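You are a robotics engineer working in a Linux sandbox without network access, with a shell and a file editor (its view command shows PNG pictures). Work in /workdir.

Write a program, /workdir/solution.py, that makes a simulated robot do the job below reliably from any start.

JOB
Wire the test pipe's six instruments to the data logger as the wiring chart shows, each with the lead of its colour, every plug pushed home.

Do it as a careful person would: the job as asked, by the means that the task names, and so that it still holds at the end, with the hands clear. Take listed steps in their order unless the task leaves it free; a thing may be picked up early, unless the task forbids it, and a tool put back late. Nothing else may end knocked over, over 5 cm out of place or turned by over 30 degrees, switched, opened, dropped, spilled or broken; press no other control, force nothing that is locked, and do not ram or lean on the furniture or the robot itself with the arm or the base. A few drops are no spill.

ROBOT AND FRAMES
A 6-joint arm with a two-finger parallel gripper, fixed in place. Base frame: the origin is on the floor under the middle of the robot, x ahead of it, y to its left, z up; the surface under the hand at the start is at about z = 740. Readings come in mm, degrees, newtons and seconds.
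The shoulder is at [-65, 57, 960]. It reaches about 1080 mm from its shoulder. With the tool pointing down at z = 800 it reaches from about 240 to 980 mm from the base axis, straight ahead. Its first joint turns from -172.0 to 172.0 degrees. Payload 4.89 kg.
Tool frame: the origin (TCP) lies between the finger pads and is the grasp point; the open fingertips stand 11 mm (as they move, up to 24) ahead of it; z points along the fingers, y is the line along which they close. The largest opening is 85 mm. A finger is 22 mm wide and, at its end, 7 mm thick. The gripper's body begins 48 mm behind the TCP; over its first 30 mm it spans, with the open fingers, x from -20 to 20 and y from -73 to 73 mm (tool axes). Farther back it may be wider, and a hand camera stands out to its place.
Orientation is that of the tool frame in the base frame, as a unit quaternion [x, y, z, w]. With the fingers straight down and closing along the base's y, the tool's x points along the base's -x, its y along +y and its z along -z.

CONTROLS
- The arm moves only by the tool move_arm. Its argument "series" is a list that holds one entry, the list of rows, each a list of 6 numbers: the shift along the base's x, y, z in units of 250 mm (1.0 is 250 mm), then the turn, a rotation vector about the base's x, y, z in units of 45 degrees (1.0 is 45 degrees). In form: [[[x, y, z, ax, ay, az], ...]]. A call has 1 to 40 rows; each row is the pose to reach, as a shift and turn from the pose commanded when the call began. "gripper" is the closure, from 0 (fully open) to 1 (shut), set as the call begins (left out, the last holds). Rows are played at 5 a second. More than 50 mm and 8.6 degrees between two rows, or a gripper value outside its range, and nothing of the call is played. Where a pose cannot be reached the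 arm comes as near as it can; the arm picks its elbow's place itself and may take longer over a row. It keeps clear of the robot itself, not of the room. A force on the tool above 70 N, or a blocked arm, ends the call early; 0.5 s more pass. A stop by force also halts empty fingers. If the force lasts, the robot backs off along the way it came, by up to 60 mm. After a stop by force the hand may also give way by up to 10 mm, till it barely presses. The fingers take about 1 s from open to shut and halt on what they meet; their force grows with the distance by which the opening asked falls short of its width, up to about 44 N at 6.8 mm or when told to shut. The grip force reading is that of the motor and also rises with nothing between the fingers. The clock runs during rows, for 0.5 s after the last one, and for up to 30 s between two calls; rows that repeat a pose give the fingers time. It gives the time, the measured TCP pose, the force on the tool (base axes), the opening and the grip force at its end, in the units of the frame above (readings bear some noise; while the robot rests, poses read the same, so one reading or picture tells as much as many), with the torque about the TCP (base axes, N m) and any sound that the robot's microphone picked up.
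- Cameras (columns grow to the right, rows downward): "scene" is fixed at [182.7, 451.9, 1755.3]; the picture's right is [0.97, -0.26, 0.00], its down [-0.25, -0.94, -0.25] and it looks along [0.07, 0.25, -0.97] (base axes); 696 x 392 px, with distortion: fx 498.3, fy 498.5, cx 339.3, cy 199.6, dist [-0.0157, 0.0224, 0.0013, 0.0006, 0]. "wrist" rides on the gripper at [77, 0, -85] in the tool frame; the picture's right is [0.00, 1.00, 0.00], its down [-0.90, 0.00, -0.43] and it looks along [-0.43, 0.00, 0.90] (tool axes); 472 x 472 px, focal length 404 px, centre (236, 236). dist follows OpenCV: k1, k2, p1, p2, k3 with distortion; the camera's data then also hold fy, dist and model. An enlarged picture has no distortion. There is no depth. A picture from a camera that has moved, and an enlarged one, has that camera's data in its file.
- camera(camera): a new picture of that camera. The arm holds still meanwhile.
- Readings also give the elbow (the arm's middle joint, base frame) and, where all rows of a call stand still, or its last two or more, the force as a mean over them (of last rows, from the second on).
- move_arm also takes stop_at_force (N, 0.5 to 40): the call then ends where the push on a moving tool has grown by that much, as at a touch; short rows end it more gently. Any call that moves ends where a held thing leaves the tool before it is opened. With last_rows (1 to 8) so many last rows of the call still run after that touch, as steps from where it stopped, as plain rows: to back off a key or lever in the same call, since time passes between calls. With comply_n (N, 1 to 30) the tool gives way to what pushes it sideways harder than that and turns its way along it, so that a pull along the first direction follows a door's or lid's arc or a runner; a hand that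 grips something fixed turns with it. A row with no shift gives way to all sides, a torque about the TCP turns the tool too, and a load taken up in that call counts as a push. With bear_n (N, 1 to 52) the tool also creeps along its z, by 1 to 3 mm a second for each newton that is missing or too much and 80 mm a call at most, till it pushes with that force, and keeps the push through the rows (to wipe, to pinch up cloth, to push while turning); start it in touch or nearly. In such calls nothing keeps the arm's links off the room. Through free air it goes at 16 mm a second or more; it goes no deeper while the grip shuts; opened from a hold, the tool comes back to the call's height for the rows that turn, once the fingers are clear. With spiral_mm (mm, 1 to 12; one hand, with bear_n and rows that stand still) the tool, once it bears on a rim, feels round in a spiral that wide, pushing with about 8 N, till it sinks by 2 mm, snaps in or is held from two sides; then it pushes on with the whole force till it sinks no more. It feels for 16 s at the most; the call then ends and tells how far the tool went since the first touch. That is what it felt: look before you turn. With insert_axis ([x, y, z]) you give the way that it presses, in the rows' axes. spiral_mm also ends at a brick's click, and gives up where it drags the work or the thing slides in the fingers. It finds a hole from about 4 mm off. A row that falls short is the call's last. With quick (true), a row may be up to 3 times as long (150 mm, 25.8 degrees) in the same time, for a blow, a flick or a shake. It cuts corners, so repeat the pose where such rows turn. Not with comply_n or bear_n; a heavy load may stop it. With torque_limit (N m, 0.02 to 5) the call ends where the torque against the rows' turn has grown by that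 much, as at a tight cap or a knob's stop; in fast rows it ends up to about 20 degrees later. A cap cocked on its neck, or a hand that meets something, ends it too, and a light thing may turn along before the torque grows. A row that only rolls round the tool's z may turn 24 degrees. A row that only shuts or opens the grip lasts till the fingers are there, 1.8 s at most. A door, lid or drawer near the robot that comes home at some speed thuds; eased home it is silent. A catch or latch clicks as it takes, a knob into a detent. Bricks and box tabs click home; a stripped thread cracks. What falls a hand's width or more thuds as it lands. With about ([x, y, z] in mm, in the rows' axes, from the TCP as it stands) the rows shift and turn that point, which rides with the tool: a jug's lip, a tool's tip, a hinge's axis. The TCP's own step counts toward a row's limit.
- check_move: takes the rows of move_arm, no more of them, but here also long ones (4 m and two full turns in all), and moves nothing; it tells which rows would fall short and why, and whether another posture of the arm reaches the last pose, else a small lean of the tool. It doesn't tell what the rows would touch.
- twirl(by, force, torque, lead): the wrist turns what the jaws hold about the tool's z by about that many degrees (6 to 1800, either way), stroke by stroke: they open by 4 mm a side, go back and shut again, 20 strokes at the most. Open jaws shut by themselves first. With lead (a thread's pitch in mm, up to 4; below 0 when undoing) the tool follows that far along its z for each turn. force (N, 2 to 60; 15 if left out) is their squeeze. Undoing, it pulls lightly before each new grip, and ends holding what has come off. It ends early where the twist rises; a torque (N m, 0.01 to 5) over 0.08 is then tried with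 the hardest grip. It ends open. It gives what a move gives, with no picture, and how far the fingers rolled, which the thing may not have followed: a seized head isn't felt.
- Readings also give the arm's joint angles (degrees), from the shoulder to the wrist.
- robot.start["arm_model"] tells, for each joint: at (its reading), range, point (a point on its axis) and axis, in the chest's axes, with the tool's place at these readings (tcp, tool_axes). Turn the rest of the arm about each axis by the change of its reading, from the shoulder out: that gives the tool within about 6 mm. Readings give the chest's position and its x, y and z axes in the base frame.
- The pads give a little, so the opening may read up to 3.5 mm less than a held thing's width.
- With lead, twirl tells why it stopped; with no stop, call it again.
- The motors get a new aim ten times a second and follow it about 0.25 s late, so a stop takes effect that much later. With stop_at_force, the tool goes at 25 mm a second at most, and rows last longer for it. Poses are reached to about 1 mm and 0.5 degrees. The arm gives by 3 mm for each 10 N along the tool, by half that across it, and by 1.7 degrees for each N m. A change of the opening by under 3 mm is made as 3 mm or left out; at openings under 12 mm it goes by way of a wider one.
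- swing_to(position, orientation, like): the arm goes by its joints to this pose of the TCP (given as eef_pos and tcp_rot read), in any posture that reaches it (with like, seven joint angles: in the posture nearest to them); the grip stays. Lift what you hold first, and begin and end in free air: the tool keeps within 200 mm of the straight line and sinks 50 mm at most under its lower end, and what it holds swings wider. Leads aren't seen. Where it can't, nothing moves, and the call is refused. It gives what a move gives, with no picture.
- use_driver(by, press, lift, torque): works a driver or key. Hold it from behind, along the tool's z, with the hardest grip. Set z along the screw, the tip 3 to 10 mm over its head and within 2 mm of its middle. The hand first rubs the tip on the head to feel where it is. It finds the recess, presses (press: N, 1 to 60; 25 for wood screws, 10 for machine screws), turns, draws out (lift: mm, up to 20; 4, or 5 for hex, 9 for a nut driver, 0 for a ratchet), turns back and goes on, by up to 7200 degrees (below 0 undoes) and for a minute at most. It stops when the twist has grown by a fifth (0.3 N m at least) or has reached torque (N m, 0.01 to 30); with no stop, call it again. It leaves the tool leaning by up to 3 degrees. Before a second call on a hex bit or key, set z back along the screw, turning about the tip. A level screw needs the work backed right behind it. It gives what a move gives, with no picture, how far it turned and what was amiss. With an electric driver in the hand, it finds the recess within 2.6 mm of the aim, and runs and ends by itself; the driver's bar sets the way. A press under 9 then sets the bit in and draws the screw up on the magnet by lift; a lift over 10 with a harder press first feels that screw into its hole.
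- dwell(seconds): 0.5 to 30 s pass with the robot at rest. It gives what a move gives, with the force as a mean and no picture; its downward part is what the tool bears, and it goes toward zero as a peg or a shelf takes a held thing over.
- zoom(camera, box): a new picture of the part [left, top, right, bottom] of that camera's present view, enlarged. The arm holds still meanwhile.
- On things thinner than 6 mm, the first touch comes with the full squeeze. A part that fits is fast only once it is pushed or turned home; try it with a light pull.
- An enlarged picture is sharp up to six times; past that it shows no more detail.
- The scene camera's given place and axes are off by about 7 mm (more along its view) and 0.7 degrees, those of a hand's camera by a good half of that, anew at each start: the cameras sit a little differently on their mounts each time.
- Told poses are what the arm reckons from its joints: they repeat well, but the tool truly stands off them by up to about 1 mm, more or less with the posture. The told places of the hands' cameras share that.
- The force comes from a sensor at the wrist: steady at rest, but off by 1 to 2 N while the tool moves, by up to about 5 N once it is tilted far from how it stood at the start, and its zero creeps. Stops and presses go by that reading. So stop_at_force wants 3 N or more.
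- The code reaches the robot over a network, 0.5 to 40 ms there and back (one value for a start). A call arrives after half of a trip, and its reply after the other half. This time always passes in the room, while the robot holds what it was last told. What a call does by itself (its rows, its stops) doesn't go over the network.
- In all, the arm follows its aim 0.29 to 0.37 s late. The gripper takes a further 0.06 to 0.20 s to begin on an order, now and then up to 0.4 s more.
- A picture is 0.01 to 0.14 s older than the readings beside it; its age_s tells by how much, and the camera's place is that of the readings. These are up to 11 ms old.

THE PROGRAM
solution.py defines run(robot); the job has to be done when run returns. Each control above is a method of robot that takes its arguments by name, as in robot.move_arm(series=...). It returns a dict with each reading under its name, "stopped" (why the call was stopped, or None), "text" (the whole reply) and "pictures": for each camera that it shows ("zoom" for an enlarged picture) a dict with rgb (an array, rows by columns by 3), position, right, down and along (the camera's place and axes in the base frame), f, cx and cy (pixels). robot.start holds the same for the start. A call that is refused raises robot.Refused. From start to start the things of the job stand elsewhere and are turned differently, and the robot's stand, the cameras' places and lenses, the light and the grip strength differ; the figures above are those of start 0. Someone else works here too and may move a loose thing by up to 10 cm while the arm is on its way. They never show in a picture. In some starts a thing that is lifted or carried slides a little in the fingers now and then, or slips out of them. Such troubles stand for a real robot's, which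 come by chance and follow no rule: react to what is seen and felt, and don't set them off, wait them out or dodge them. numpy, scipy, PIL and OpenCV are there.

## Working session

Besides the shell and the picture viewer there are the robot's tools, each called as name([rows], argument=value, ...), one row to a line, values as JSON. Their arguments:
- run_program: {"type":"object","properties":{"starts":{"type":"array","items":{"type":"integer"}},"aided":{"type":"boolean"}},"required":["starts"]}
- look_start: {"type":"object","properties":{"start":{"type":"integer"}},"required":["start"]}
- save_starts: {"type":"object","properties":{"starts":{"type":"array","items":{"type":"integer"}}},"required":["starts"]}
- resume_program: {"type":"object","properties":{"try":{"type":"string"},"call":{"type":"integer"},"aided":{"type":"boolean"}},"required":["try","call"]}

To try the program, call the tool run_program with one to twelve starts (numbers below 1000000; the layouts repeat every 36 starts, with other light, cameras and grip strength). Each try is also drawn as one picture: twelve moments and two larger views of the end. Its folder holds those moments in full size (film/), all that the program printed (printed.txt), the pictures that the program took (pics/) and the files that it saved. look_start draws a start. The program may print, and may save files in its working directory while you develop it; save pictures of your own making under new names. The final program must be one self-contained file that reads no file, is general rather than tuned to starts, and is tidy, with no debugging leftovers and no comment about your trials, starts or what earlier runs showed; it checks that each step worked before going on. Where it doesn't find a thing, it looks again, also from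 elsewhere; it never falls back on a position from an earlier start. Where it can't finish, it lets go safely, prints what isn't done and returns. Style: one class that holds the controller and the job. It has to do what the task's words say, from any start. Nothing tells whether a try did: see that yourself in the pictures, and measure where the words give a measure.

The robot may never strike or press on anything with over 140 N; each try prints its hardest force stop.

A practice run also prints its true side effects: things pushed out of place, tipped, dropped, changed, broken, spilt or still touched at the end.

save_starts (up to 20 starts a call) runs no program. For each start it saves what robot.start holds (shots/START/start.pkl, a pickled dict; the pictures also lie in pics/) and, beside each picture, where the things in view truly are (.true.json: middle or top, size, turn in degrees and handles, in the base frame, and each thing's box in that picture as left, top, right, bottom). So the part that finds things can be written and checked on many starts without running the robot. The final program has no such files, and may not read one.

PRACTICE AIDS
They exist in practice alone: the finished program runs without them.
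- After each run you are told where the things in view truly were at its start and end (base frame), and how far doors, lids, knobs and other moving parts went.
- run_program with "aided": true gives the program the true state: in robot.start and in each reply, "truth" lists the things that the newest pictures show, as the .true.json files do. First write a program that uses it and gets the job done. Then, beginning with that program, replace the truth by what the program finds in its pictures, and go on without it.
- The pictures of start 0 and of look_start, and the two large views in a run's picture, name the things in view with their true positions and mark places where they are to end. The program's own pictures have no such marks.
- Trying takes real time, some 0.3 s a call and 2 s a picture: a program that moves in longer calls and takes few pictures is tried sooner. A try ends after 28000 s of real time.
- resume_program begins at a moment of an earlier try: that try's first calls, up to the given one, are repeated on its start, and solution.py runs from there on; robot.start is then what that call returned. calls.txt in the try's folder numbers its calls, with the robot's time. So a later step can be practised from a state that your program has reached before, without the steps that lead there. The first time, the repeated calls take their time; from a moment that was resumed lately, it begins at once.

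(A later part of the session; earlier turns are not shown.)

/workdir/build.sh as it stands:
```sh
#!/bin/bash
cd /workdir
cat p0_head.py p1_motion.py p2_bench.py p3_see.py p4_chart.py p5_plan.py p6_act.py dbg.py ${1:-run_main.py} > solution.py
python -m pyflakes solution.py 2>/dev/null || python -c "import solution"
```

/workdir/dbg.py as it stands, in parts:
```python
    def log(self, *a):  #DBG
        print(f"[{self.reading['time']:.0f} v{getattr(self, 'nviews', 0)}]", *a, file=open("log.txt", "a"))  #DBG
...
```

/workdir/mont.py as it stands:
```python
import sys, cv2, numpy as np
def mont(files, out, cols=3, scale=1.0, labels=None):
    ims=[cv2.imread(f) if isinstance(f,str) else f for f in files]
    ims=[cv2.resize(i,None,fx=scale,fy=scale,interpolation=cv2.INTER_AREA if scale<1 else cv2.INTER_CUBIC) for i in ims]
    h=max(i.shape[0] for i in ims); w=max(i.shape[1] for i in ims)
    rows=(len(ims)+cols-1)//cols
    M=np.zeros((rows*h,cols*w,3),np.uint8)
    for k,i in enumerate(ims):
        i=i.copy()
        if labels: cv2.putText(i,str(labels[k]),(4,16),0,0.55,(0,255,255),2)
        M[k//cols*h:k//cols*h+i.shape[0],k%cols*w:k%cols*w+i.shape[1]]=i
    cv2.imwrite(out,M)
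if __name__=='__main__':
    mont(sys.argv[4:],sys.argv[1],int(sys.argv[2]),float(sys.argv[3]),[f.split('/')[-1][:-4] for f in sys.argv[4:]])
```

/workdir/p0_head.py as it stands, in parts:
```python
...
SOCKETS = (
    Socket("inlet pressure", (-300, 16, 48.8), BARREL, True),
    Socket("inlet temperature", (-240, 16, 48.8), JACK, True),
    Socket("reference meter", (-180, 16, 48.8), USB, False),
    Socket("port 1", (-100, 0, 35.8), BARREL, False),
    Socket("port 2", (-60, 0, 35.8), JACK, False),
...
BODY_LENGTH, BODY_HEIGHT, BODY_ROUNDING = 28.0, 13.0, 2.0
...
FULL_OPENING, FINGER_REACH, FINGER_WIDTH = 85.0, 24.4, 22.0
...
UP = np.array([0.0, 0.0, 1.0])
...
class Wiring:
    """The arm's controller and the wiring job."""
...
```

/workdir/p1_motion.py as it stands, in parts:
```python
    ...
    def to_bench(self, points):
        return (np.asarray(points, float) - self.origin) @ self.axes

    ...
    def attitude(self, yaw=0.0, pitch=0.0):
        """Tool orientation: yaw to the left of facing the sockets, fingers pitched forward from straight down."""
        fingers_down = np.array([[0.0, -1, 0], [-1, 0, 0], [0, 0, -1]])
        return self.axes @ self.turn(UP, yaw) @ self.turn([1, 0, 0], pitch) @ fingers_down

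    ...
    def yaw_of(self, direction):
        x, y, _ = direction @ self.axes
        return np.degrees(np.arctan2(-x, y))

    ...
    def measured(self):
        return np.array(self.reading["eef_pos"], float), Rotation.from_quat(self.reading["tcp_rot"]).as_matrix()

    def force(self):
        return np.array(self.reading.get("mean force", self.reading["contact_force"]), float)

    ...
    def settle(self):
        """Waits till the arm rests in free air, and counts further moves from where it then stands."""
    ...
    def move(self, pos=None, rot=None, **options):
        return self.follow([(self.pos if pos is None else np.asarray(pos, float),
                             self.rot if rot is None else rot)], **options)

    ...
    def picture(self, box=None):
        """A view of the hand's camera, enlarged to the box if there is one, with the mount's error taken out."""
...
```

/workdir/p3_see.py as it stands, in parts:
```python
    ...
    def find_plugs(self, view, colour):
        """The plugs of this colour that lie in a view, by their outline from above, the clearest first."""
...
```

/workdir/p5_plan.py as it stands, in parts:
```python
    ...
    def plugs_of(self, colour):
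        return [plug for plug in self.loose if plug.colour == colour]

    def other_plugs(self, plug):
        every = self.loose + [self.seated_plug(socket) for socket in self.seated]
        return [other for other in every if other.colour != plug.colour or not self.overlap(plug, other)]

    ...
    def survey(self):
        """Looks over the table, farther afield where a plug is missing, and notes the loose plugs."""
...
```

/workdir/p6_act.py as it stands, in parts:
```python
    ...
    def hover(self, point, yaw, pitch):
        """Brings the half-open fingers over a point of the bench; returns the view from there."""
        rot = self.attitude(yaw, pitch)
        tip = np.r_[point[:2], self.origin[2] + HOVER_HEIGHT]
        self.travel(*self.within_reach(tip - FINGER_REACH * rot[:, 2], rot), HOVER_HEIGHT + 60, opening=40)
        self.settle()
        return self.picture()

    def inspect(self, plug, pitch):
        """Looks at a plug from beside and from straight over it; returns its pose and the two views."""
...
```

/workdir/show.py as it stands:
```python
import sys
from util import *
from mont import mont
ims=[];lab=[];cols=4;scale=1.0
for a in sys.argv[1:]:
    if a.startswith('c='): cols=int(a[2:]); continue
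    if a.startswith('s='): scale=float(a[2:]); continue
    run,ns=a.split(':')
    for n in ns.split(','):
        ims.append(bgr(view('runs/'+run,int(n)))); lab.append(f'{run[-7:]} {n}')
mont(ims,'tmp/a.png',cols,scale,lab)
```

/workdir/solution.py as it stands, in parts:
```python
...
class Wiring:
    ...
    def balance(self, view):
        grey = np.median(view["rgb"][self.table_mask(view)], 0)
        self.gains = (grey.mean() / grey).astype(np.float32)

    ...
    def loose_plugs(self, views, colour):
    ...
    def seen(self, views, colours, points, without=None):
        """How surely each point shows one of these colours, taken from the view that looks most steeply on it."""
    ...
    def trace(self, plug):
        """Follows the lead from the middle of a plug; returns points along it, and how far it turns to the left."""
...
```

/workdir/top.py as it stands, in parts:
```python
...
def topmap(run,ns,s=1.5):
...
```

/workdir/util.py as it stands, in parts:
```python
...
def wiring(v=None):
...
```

View /workdir/tmp/a.png

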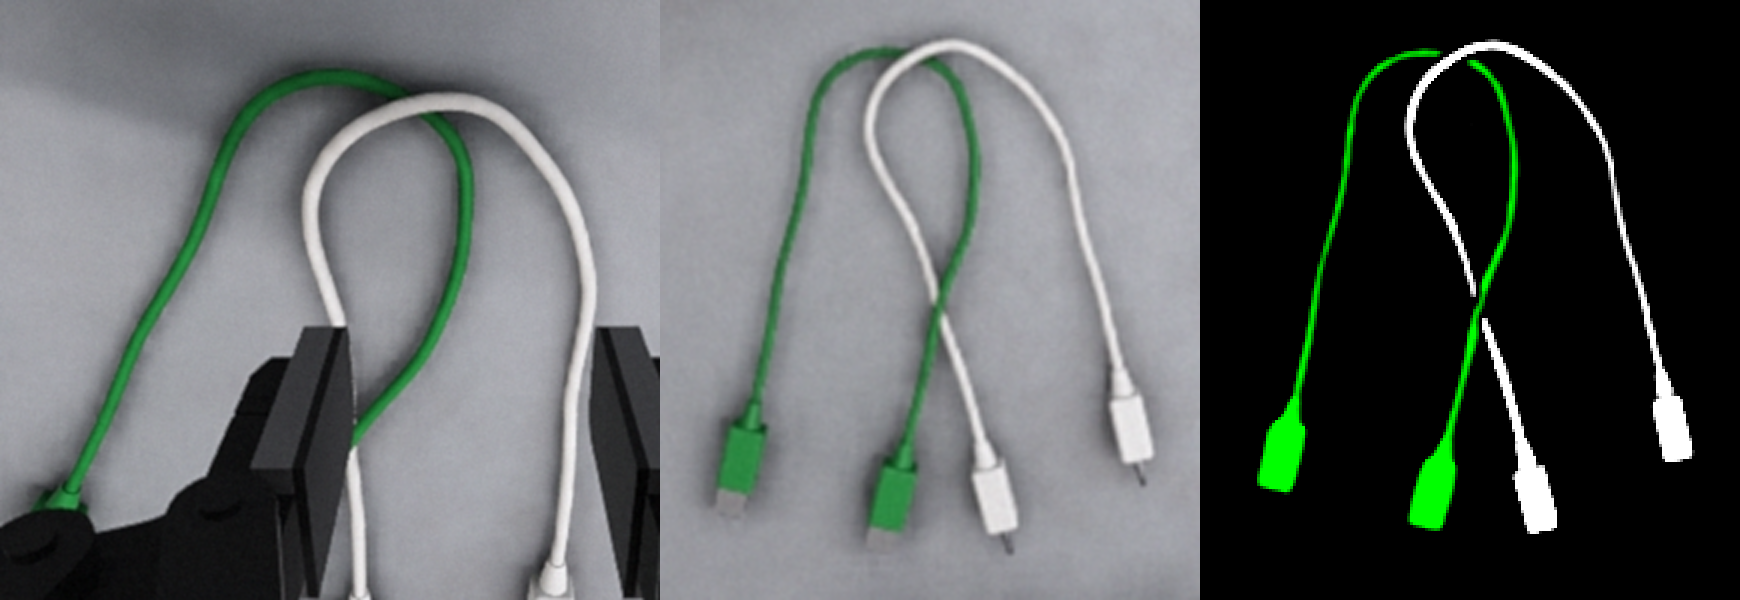

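```bash
cd /workdir && cat run_resume.py callof.sh; ./callof.sh 024_start27 128; ./callof.sh 024_start34 150
```

```text
def run(robot):
    import pickle
    run, n, rounds = open("/workdir/resume.txt").read().split()
    v = pickle.load(open(f"/workdir/runs/{run}/views/{int(n):03d}.pkl", "rb"))
    w = Wiring(robot)
    w.origin, w.axes, w.mount = v["bench"]
    K = SOCKETS
    w.plan = {'red': (K[0], K[3]), 'yellow': (K[1], K[4]), 'blue': (K[2], K[6]), 'green': (K[5], K[9]), 'orange': (K[7], K[10]), 'white': (K[8], K[11])}
    w.gains, w.seated = v["state"][0], {K[i]: c for i, c in v["state"][1]}
    w.opening = robot.start["grip_width"]
    for _ in range(int(rounds)):
        if len(w.seated) < len(SOCKETS) and "pop" not in w.sounds:
            w.attempt(w.wire_next)
        elif w.check_seats():
            break
    w.survey()
    print(len(w.seated))
#!/bin/bash
grep -E "camera|zoom" /workdir/runs/$1/calls.txt | sed -n "$2p"
599 943.4 s camera
704 1119.1 s camera
```

```bash
cd /workdir && cat > run_slide.py <<'E'


def run(robot):
    import pickle
    run, n, rounds = open("/workdir/resume.txt").read().split()
    v = pickle.load(open(f"/workdir/runs/{run}/views/{int(n):03d}.pkl", "rb"))
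    w = Wiring(robot)
    w.origin, w.axes, w.mount = v["bench"]
    K = SOCKETS
    w.plan = {'red': (K[0], K[3]), 'yellow': (K[1], K[4]), 'blue': (K[2], K[6]), 'green': (K[5], K[9]), 'orange': (K[7], K[10]), 'white': (K[8], K[11])}
    w.gains, w.seated = v["state"][0], {K[i]: c for i, c in v["state"][1]}
    w.opening = robot.start["grip_width"]
    w.survey()
    plug = w.plugs_of("white")[0]
    near = min(w.other_plugs(plug), key=lambda o: np.linalg.norm(o.pos - plug.pos))
    side = -np.sign((near.pos - plug.pos) @ plug.rot[:, 1])
    for press, way in ((4, (0, 30)), (8, (0, -15)), (4, (20, 0)), (2, (-20, 15))):
        plug, views = w.inspect(plug, 0)
        print("plug", w.to_bench(plug.pos).round(1), round(w.yaw_of(plug.rot[:, 0]), 1))
        rot = w.attitude(w.yaw_of(plug.rot[:, 0]), 0)
        top = plug.pos + UP * (BODY_HEIGHT / 2 + FINGER_REACH)
        w.move(np.r_[top[:2], w.pos[2]], rot, opening=0, hold=3)
        w.move(top + 8 * UP, step=10)
        w.settle(); f0 = w.force()
        print(w.move(top - press * 0.3 * UP, step=2, hold=3), (w.force() - f0).round(1), (w.measured()[0] - top).round(1))
        shift = plug.rot @ (way[0], side * way[1], 0) * [1, 1, 0]
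        for k in range(3):
            w.move(w.pos + shift / 3, step=3)
            print("  ", ((w.force() - f0) @ plug.rot).round(1), (w.measured()[0] - top).round(1))
        w.picture()
        w.move(w.pos + 70 * UP, step=15)
        print("expected", w.to_bench(plug.pos + shift).round(1))
        view = w.hover(plug.pos + shift / 2, w.yaw_of(plug.rot[:, 0]), 0)
        plug = min(w.find_plugs(view, "white"), key=lambda p: np.linalg.norm(p.pos - plug.pos - shift / 2))
    plug, views = w.inspect(plug, 0)
    print("plug", w.to_bench(plug.pos).round(1), round(w.yaw_of(plug.rot[:, 0]), 1))
E
echo "024_start27 128 1" > resume.txt; ./build.sh run_slide.py
```

```text
(no output)
```

resume_program(try="024_start27", call=599)

```text
start 27: the program ran to its end; ended at 1043 s after 90 calls; force stops 0; side effects: none; picture: runs/026_start27/film.png
truly, at the start (base frame, mm): red lead middle [425.0, 526.0, 743.0]; red plug middle [536.0, 518.0, 746.0], turned -111.0 degrees; red plug middle [513.0, 459.0, 746.0], turned -111.0 degrees; yellow lead middle [492.0, 224.0, 744.0]; yellow plug middle [604.0, 224.0, 746.0], turned -106.0 degrees; yellow plug middle [587.0, 162.0, 746.0], turned -107.0 degrees; blue lead middle [466.0, 293.0, 744.0]; blue plug middle [570.0, 342.0, 746.0], turned -78.0 degrees; blue plug middle [573.0, 282.0, 746.0], turned -79.0 degrees; green lead middle [570.0, -103.0, 744.0]; green plug middle [684.0, -98.0, 747.0], turned -105.0 degrees; green plug middle [667.0, -160.0, 746.0], turned -105.0 degrees; orange lead middle [581.0, 234.0, 744.0]; orange plug middle [687.0, 263.0, 746.0], turned -92.0 degrees; orange plug middle [687.0, 200.0, 746.0], turned -92.0 degrees; white lead middle [566.0, -58.0, 744.0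]
truly, at the end (base frame, mm): red lead middle [631.0, 414.0, 763.0]; red plug middle [730.0, 510.0, 789.0], turned -90.0 degrees; red plug middle [716.0, 310.0, 776.0], turned -90.0 degrees; yellow lead middle [627.0, 361.0, 762.0]; yellow plug middle [733.0, 450.0, 789.0], turned -89.0 degrees; yellow plug middle [718.0, 270.0, 776.0], turned -90.0 degrees; blue lead middle [630.0, 295.0, 764.0]; blue plug middle [732.0, 391.0, 789.0], turned -90.0 degrees; blue plug middle [717.0, 190.0, 776.0], turned -90.0 degrees; green lead middle [465.0, 9.0, 743.0]; green plug middle [487.0, -79.0, 747.0], turned 160.0 degrees; green plug middle [456.0, -112.0, 746.0], turned -168.0 degrees; orange lead middle [628.0, 56.0, 763.0]; orange plug middle [716.0, 150.0, 776.0], turned -90.0 degrees; orange plug middle [731.0, -30.0, 789.0], turned -90.0 degrees; white lead middle [558.0, 64.0, 752.0]
plug [ 300.4 -239.9    6.5] -84.8
None [-0.2 -0.5  3.2] [ 0.3 -0.4 -0.9]
   [ 0.8 -2.2  3. ] [ 9.5  1.1 -0.8]
   [-0.2 -2.1  3.4] [20.1  1.7 -0.7]
   [ 0.6 -1.8  2.7] [29.5  2.8 -0.7]
expected [ 297.6 -210.     6.5]
plug [ 297.3 -212.4    6.5] -83.6
None [-0.1  1.3  5.3] [-0.7  0.1 -0.8]
   [-0.3  2.5  4.2] [-3.9 -1.2 -0.8]
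   [-1.9  2.8  5.4] [-9.2 -0.9 -0.7]
   [-0.9  2.7  4.6] [-13.8  -1.8  -0.8]
expected [ 299.  -227.3    6.5]
plug [ 299.5 -225.6    6.5] -85.2
None [-0.   0.5  0.6] [-0.4  0.  -0.7]
   [-0.8  0.1 -0.2] [ 0.5 -6.4 -0.6]
   [-0.3  0.5 -0.8] [  0.8 -13.   -0.7]
   [-0.8 -0.1  0.1] [  1.4 -19.2  -0.5]
expected [ 319.4 -224.     6.5]
plug [ 299.8 -225.5    6.5] -85.7
None [0.  0.4 0.7] [-0.5 -0.4 -0.4]
   [-0.3 -0.3 -0.5] [ 4.9  7.  -0.7]
   [ 0.4 -0.1  0.3] [ 9.  14.  -0.5]
   [ 0.4 -0.4 -0.3] [13.3 21.1 -0.5]
expected [ 278.8 -212.     6.5]
plug [ 299.8 -225.4    6.5] -85.8
```

```bash
cd /workdir && ./build.sh; python show.py 026_start27:5,6,9,10,13,14 c=6 s=0.62
```

```text
(no output)
```

View /workdir/tmp/a.png

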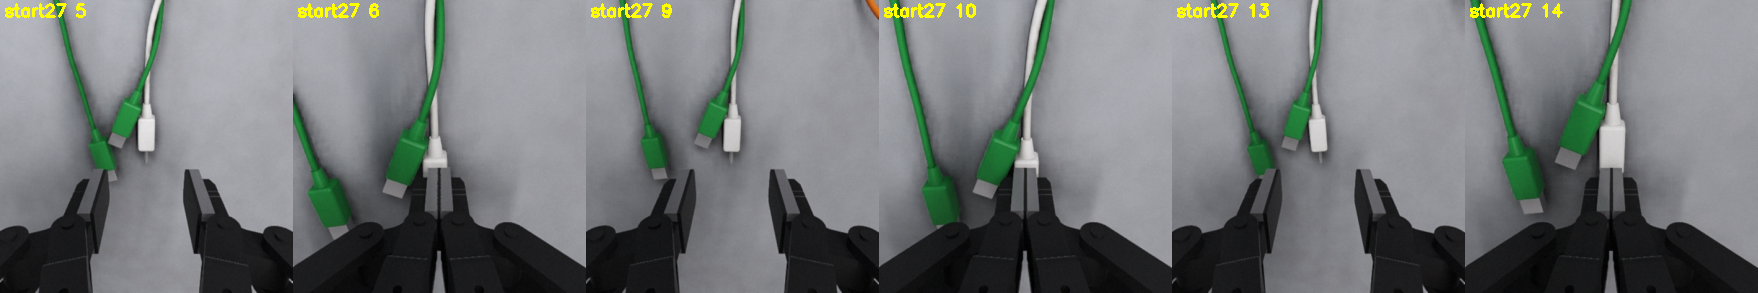

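```bash
cd /workdir && ls -d runs/0* | awk -F'[/_]' '{print $2}' | uniq -c | tr '\n' ' '; cat top.py; for k in $(seq 0 35); do f=""; for d in runs/024_start$k runs/020_start$k runs/015_start$k runs/014_start$k runs/013_start$k runs/012_start$k runs/011_start$k runs/010_start$k; do [ -z "$f" ] && [ -f $d/views/012.pkl ] && f=$d; done; echo -n "$k:$f "; done
```

```text
      1 002       1 004       1 005       1 006       1 007       4 008       5 009       3 010       6 011       2 012      12 013       1 014      12 015       1 016       1 017       1 018       1 019      12 020      12 024       1 025       1 026 import sys
from util import *
from mont import mont
def topmap(run,ns,s=1.5):
    vs=[view(run,n) for n in ns]; w=wiring(vs[-1])
    x,y=np.meshgrid(np.arange(-480,480,s),np.arange(70,-470,-s))
    P=w.to_base(np.stack([x,y,0*x+4],-1)); best=np.full(x.shape,np.inf); im=np.zeros((*x.shape,3),np.float32)
    for v in vs:
        rgb=w.sample(v,v['rgb'],P); ok=np.isfinite(rgb[...,0])&(w.sample(v,w.unhidden(v),P,0.0)>0.5)
        r=P-v['pos']; sl=np.where(ok,np.hypot(r[...,0],r[...,1])/abs(r[...,2]),np.inf)
        m=sl<best; im[m]=rgb[m]; best[m]=sl[m]
    im=np.ascontiguousarray(im[:,:,::-1]).clip(0,255).astype(np.uint8)
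    for Y in (-100,-200,-300,-400): im[int((70-Y)/s),::6]=(0,255,255)
    for X in range(-400,401,100): im[::6,int((X+480)/s)]=(0,255,255)
    return im
if __name__=='__main__':
    ims=[];lab=[];cols=2;s=1.5
    for a in sys.argv[1:]:
        if a.startswith('c='): cols=int(a[2:]); continue
        if a.startswith('s='): s=float(a[2:]); continue
        run,ns=a.split(':')
        for n in ns.split(','):
            n=int(n); ims.append(topmap('runs/'+run,(n-2,n-1,n),s)); lab.append(f'{run[4:]} {n}')
    mont(ims,'tmp/a.png',cols,1.0,lab)
0:runs/011_start0 1:runs/015_start1 2:runs/024_start2 3: 4:runs/015_start4 5:runs/013_start5 6:runs/013_start6 7:runs/024_start7 8:runs/013_start8 9:runs/024_start9 10:runs/015_start10 11:runs/013_start11 12:runs/013_start12 13:runs/015_start13 14:runs/024_start14 15:runs/015_start15 16:runs/015_start16 17:runs/015_start17 18:runs/011_start18 19:runs/015_start19 20:runs/015_start20 21:runs/020_start21 22:runs/024_start22 23:runs/020_start23 24:runs/020_start24 25:runs/020_start25 26:runs/020_start26 27:runs/024_start27 28:runs/020_start28 29:runs/020_start29 30:runs/020_start30 31:runs/024_start31 32:runs/020_start32 33:runs/020_start33 34:runs/024_start34 35:runs/020_start35 
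```

```bash
cd /workdir && cat > t_census.py <<'E'
import os,re
from util import *
from top import topmap
from mont import mont
ims=[];lab=[]
for k in range(36):
    for b in ('024','020','015','013','011'):
        d=f'runs/{b}_start{k}'
        if os.path.exists(d+'/views/012.pkl'): break
    else: continue
    m=re.search(r'v(\d+)\] (places|options)',open(d+'/log.txt').read())
    if not m: continue
    n=int(m[1]); n=12 if n in (12,16) else 16 if n==20 else n
    try: im=topmap(d,(n-2,n-1,n),1.6)
    except Exception as e: print(d,e); continue
    ims.append(im[50:275,30:590]); lab.append(str(k))
mont(ims[:18],'tmp/a.png',3,1.0,lab[:18]); mont(ims[18:],'tmp/b.png',3,1.0,lab[18:])
E
python t_census.py
```

```text
(no output)
```

View /workdir/tmp/a.png

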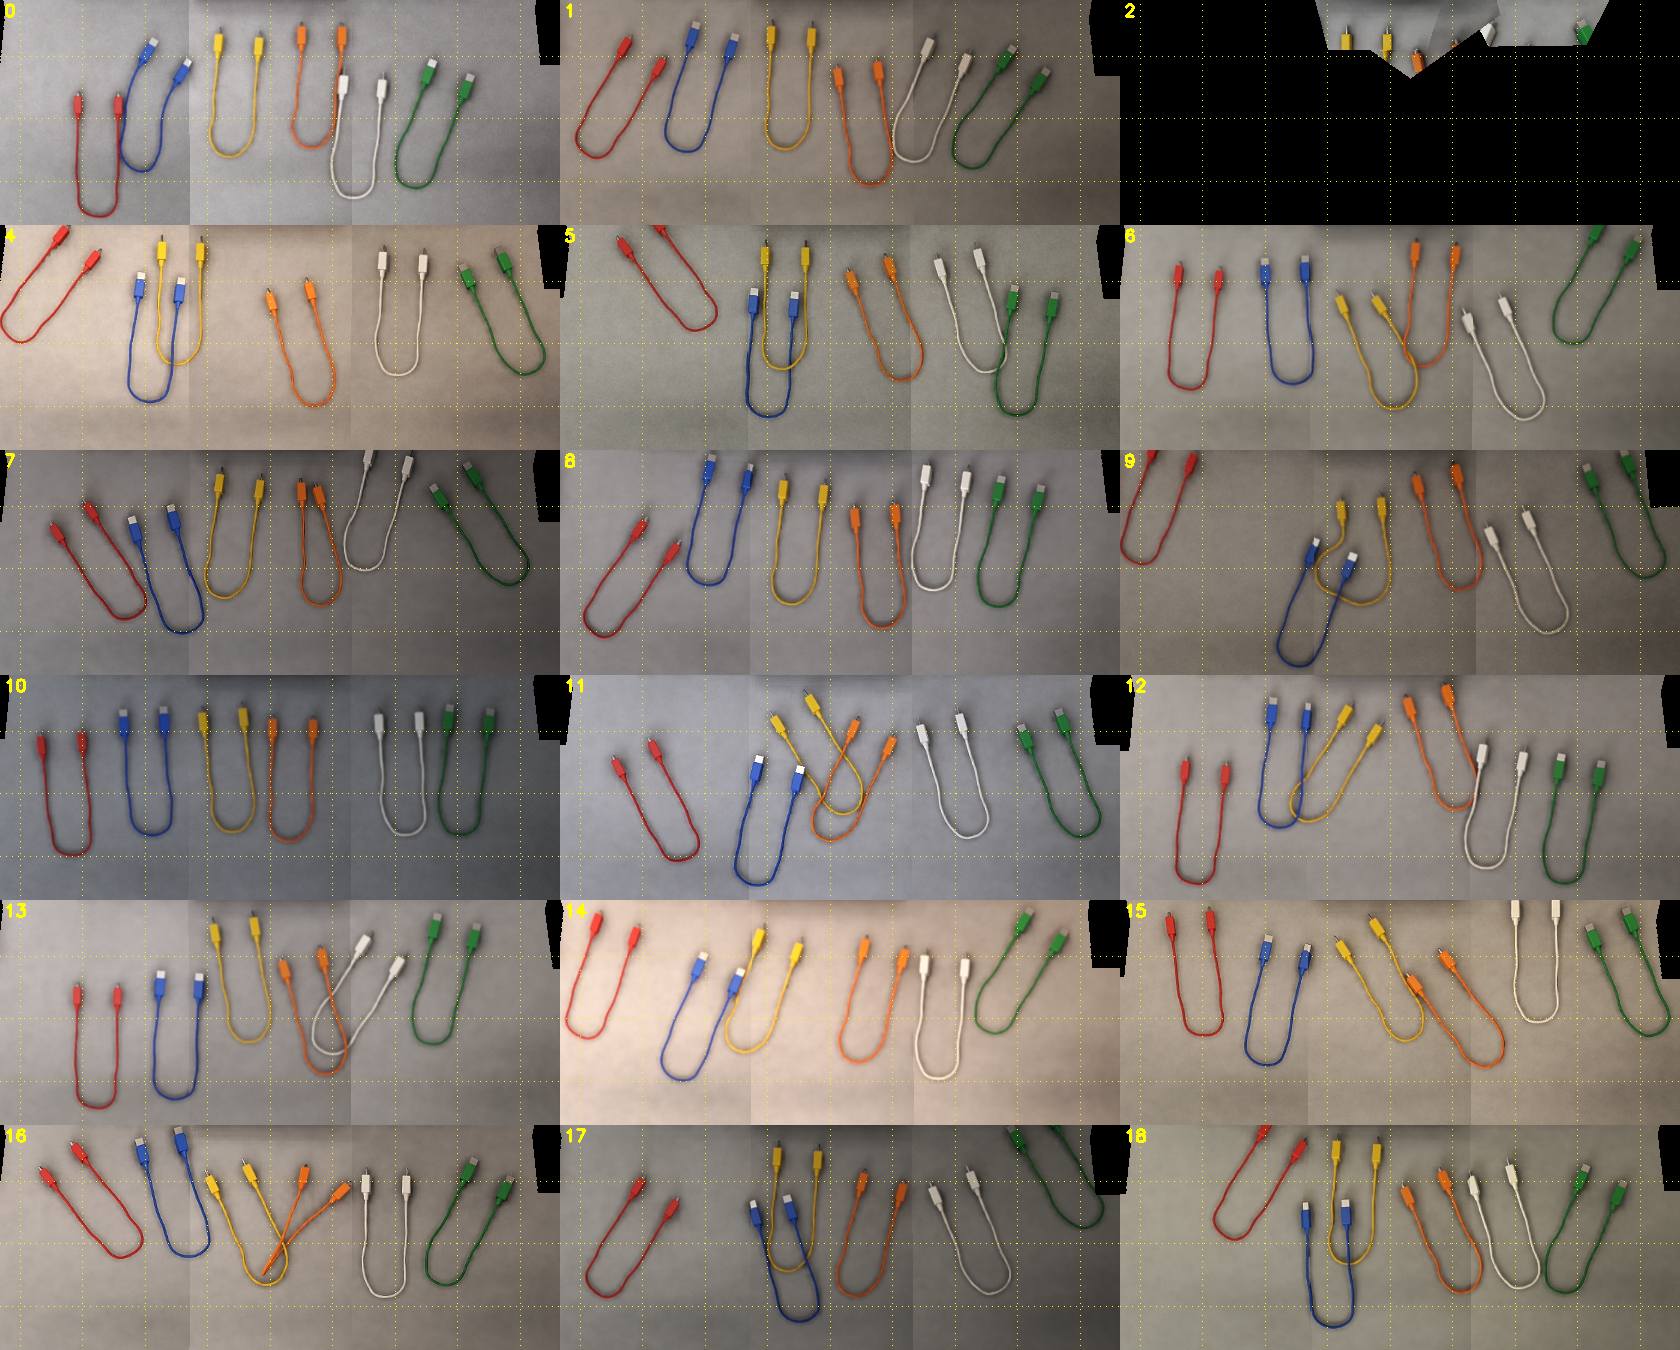

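View /workdir/tmp/b.png

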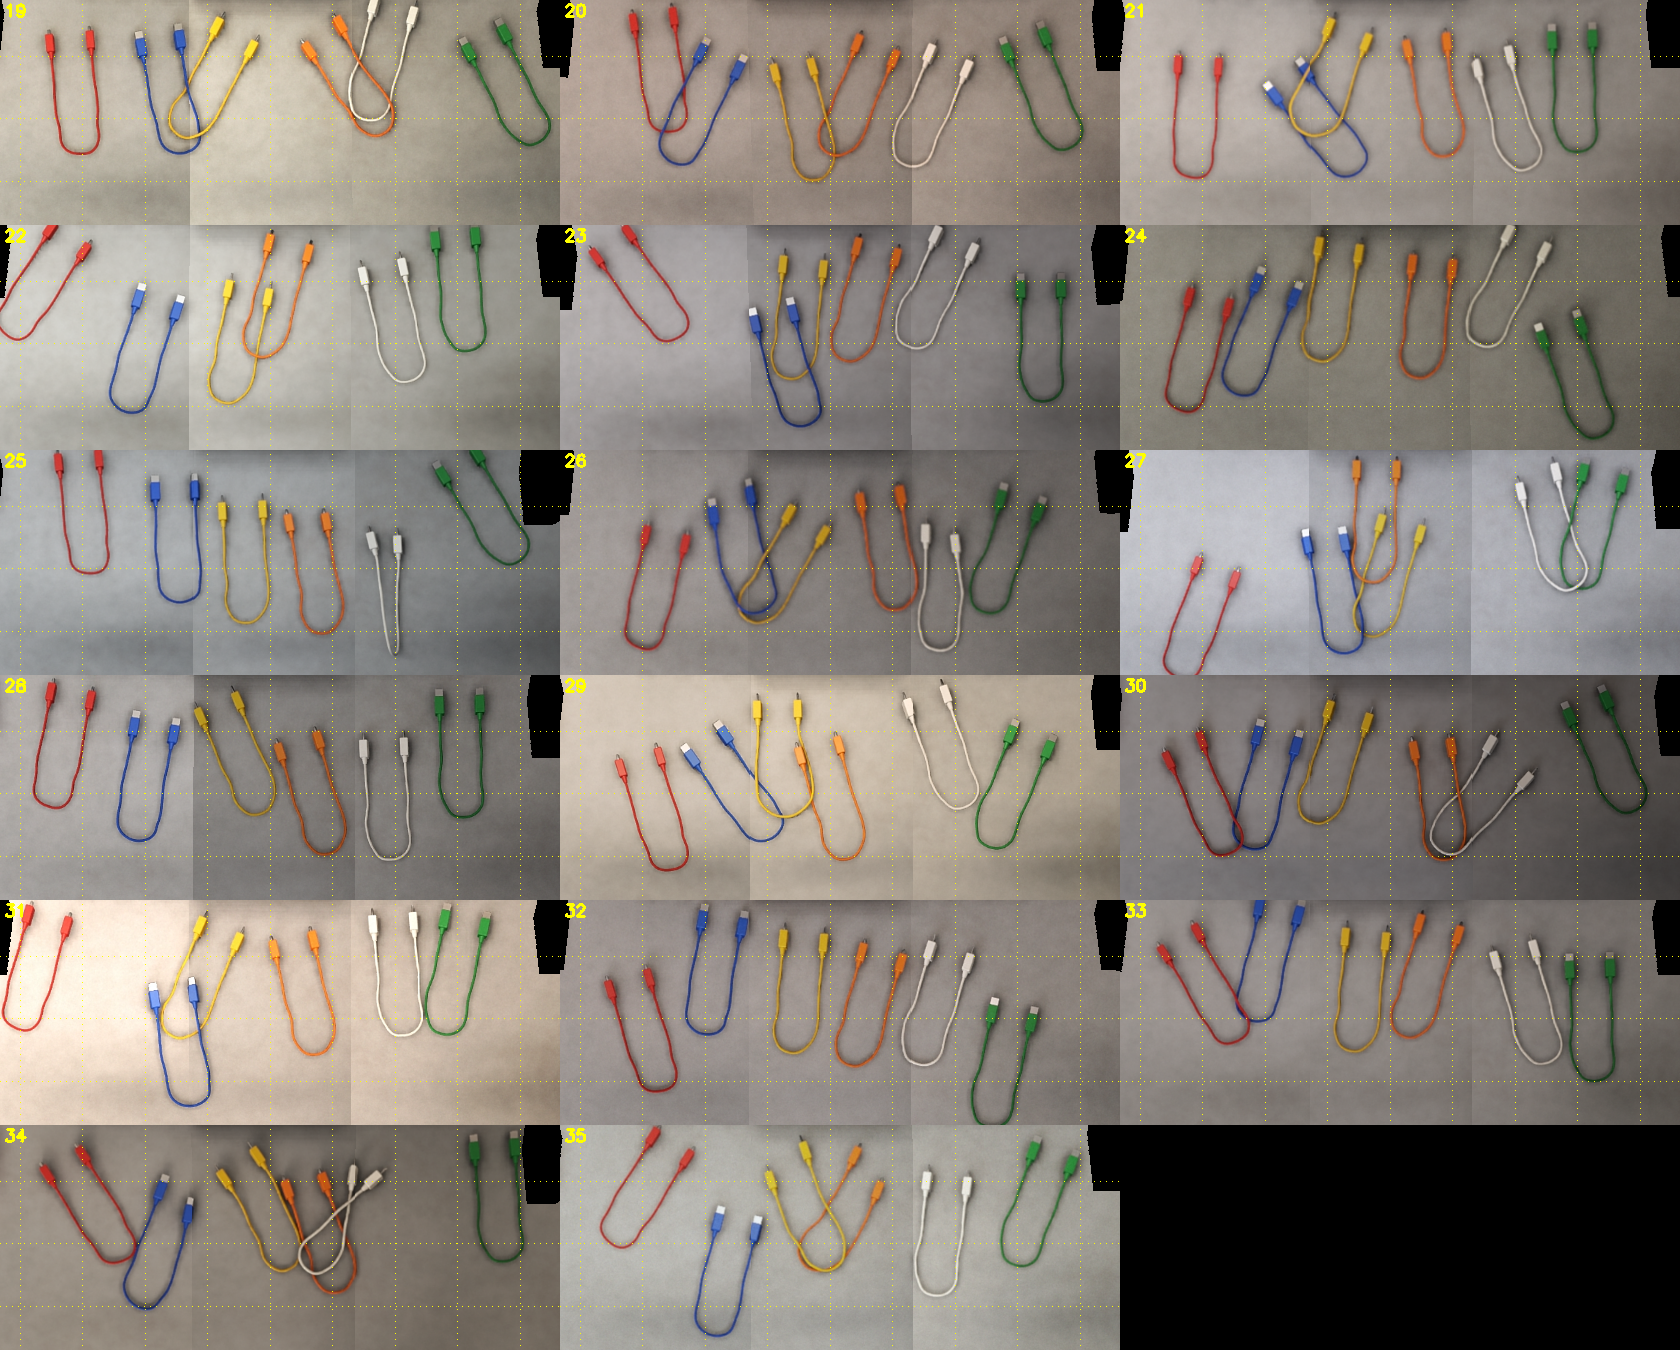

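```bash
cd /workdir && cat > t_hook.py <<'E'
import os,re,sys
from util import *
from scipy import ndimage
from scipy.spatial.distance import cdist
import solution as S
def dense(p): return np.linspace(p[:-1],p[1:],4,endpoint=False).transpose(1,0,2).reshape(-1,3)
def crossings(w,plug,paths):
    own=dense(w.trace(plug)[0]); out=[]
    for c,ps in paths.items():
        if c==plug.colour or not len(ps): continue
        near=cdist(own[:,:2],ps[:,:2]).min(1)<2.0
        lead=w.seen(w.overview,(plug.colour,),own)-w.seen(w.overview,(c,),own)
        for sp, in ndimage.find_objects(ndimage.label(near)[0]):
            out.append((sp.start*1.5,c[0],round(float(lead[sp].mean()),1)))
    return sorted(out)
for k in range(36):
    for b in ('024','020','015','013','011'):
        d=f'runs/{b}_start{k}'
        if os.path.exists(d+'/views/012.pkl'): break
    else: continue
    m=re.search(r'v(\d+)\] (places|options)',open(d+'/log.txt').read())
    n=int(m[1]); n=12 if n in (12,16) else 16 if n==20 else n
    vs=[view(d,j) for j in (n-2,n-1,n)]; w=wiring(vs[-1]); w.overview=vs; w.seated={}
    if 'state' not in vs[-1]: w.balance(vs[1])
    w.loose=[p for c in w.plan for p in w.loose_plugs(vs,c)]
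    paths={c:np.concatenate([dense(w.trace(p)[0]) for p in w.plugs_of(c)]) for c in w.plan if w.plugs_of(c)}
    print('==',k,len(w.loose))
    for p in w.loose:
        x=crossings(w,p,paths)
        mixed=any(a[1]==b[1] and a[2]*b[2]<0 for a in x for b in x)
        if mixed: print('   ',p.colour,w.to_bench(p.pos)[:2].round(),x)
E
python t_hook.py | tr '\n' ' ' | sed 's/==/\n==/g' | awk 'length>12'
```

```text
== 6 12     yellow [ -18. -139.] [(73.5, 'o', -0.8), (102.0, 'o', 1.0)]     yellow [ -77. -139.] [(280.5, 'o', 1.0), (304.5, 'o', -0.8)]     orange [103. -60.] [(207.0, 'y', -0.6), (238.5, 'y', 1.0)]     orange [ 40. -55.] [(148.5, 'y', 1.0), (175.5, 'y', -0.6)] 
== 16 12     yellow [ -92. -107.] [(264.0, 'o', 1.0), (274.5, 'o', -1.0)]     yellow [-33. -89.] [(115.5, 'o', -1.0), (126.0, 'o', 1.0)] 
== 19 12     yellow [-85. -53.] [(102.0, 'b', -0.7), (229.5, 'b', 1.0)]     yellow [-31. -89.] [(159.0, 'b', 1.0), (285.0, 'b', -0.6)]     blue [-146.  -75.] [(70.5, 'y', 1.0), (151.5, 'y', -0.8)]     blue [-207.  -87.] [(237.0, 'y', -1.0), (316.5, 'y', 1.0)] 
== 20 12     yellow [ -87. -127.] [(247.5, 'o', -1.0), (309.0, 'o', 1.0)]     yellow [ -29. -118.] [(78.0, 'o', 1.0), (141.0, 'o', -1.0)]     orange [ 100. -105.] [(189.0, 'y', 1.0), (264.0, 'y', -0.8)]     orange [ 42. -81.] [(124.5, 'y', -0.9), (199.5, 'y', 1.0)] 
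== 26 12     yellow [ -66. -112.] [(75.0, 'b', 1.0), (165.0, 'b', -0.5)]     yellow [ -11. -146.] [(220.5, 'b', -0.4), (313.5, 'b', 1.0)]     blue [-188. -115.] [(147.0, 'y', 0.8), (289.5, 'y', -0.8)]     blue [-127.  -83.] [(96.0, 'y', -1.0), (234.0, 'y', 0.9)] 
== 27 12     yellow [ -16. -128.] [(91.5, 'o', -0.7), (124.5, 'b', 1.0), (183.0, 'b', -0.5)]     yellow [  47. -145.] [(205.5, 'b', -0.7), (262.5, 'b', 1.0), (298.5, 'o', -1.0)]     blue [-133. -163.] [(243.0, 'y', 1.0), (295.5, 'y', -0.8)]     blue [ -72. -159.] [(90.0, 'y', -0.7), (144.0, 'y', 1.0)]     green [369. -66.] [(195.0, 'w', -0.8), (309.0, 'w', 0.7)]     green [308. -49.] [(78.0, 'w', 0.7), (193.5, 'w', -0.8)]     white [265. -47.] [(79.5, 'g', -0.3), (195.0, 'g', 1.0)]     white [209. -79.] [(193.5, 'g', 1.0), (306.0, 'g', -0.3)] 
== 30 12     orange [  97. -125.] [(73.5, 'w', 1.0), (171.0, 'w', -0.8)]     orange [  38. -131.] [(214.5, 'w', -0.6), (315.0, 'w', 1.0)]     white [ 216. -179.] [(154.5, 'o', 1.0), (295.5, 'o', -0.8)]     white [ 160. -122.] [(91.5, 'o', -0.9), (231.0, 'o', 1.0)] 
```

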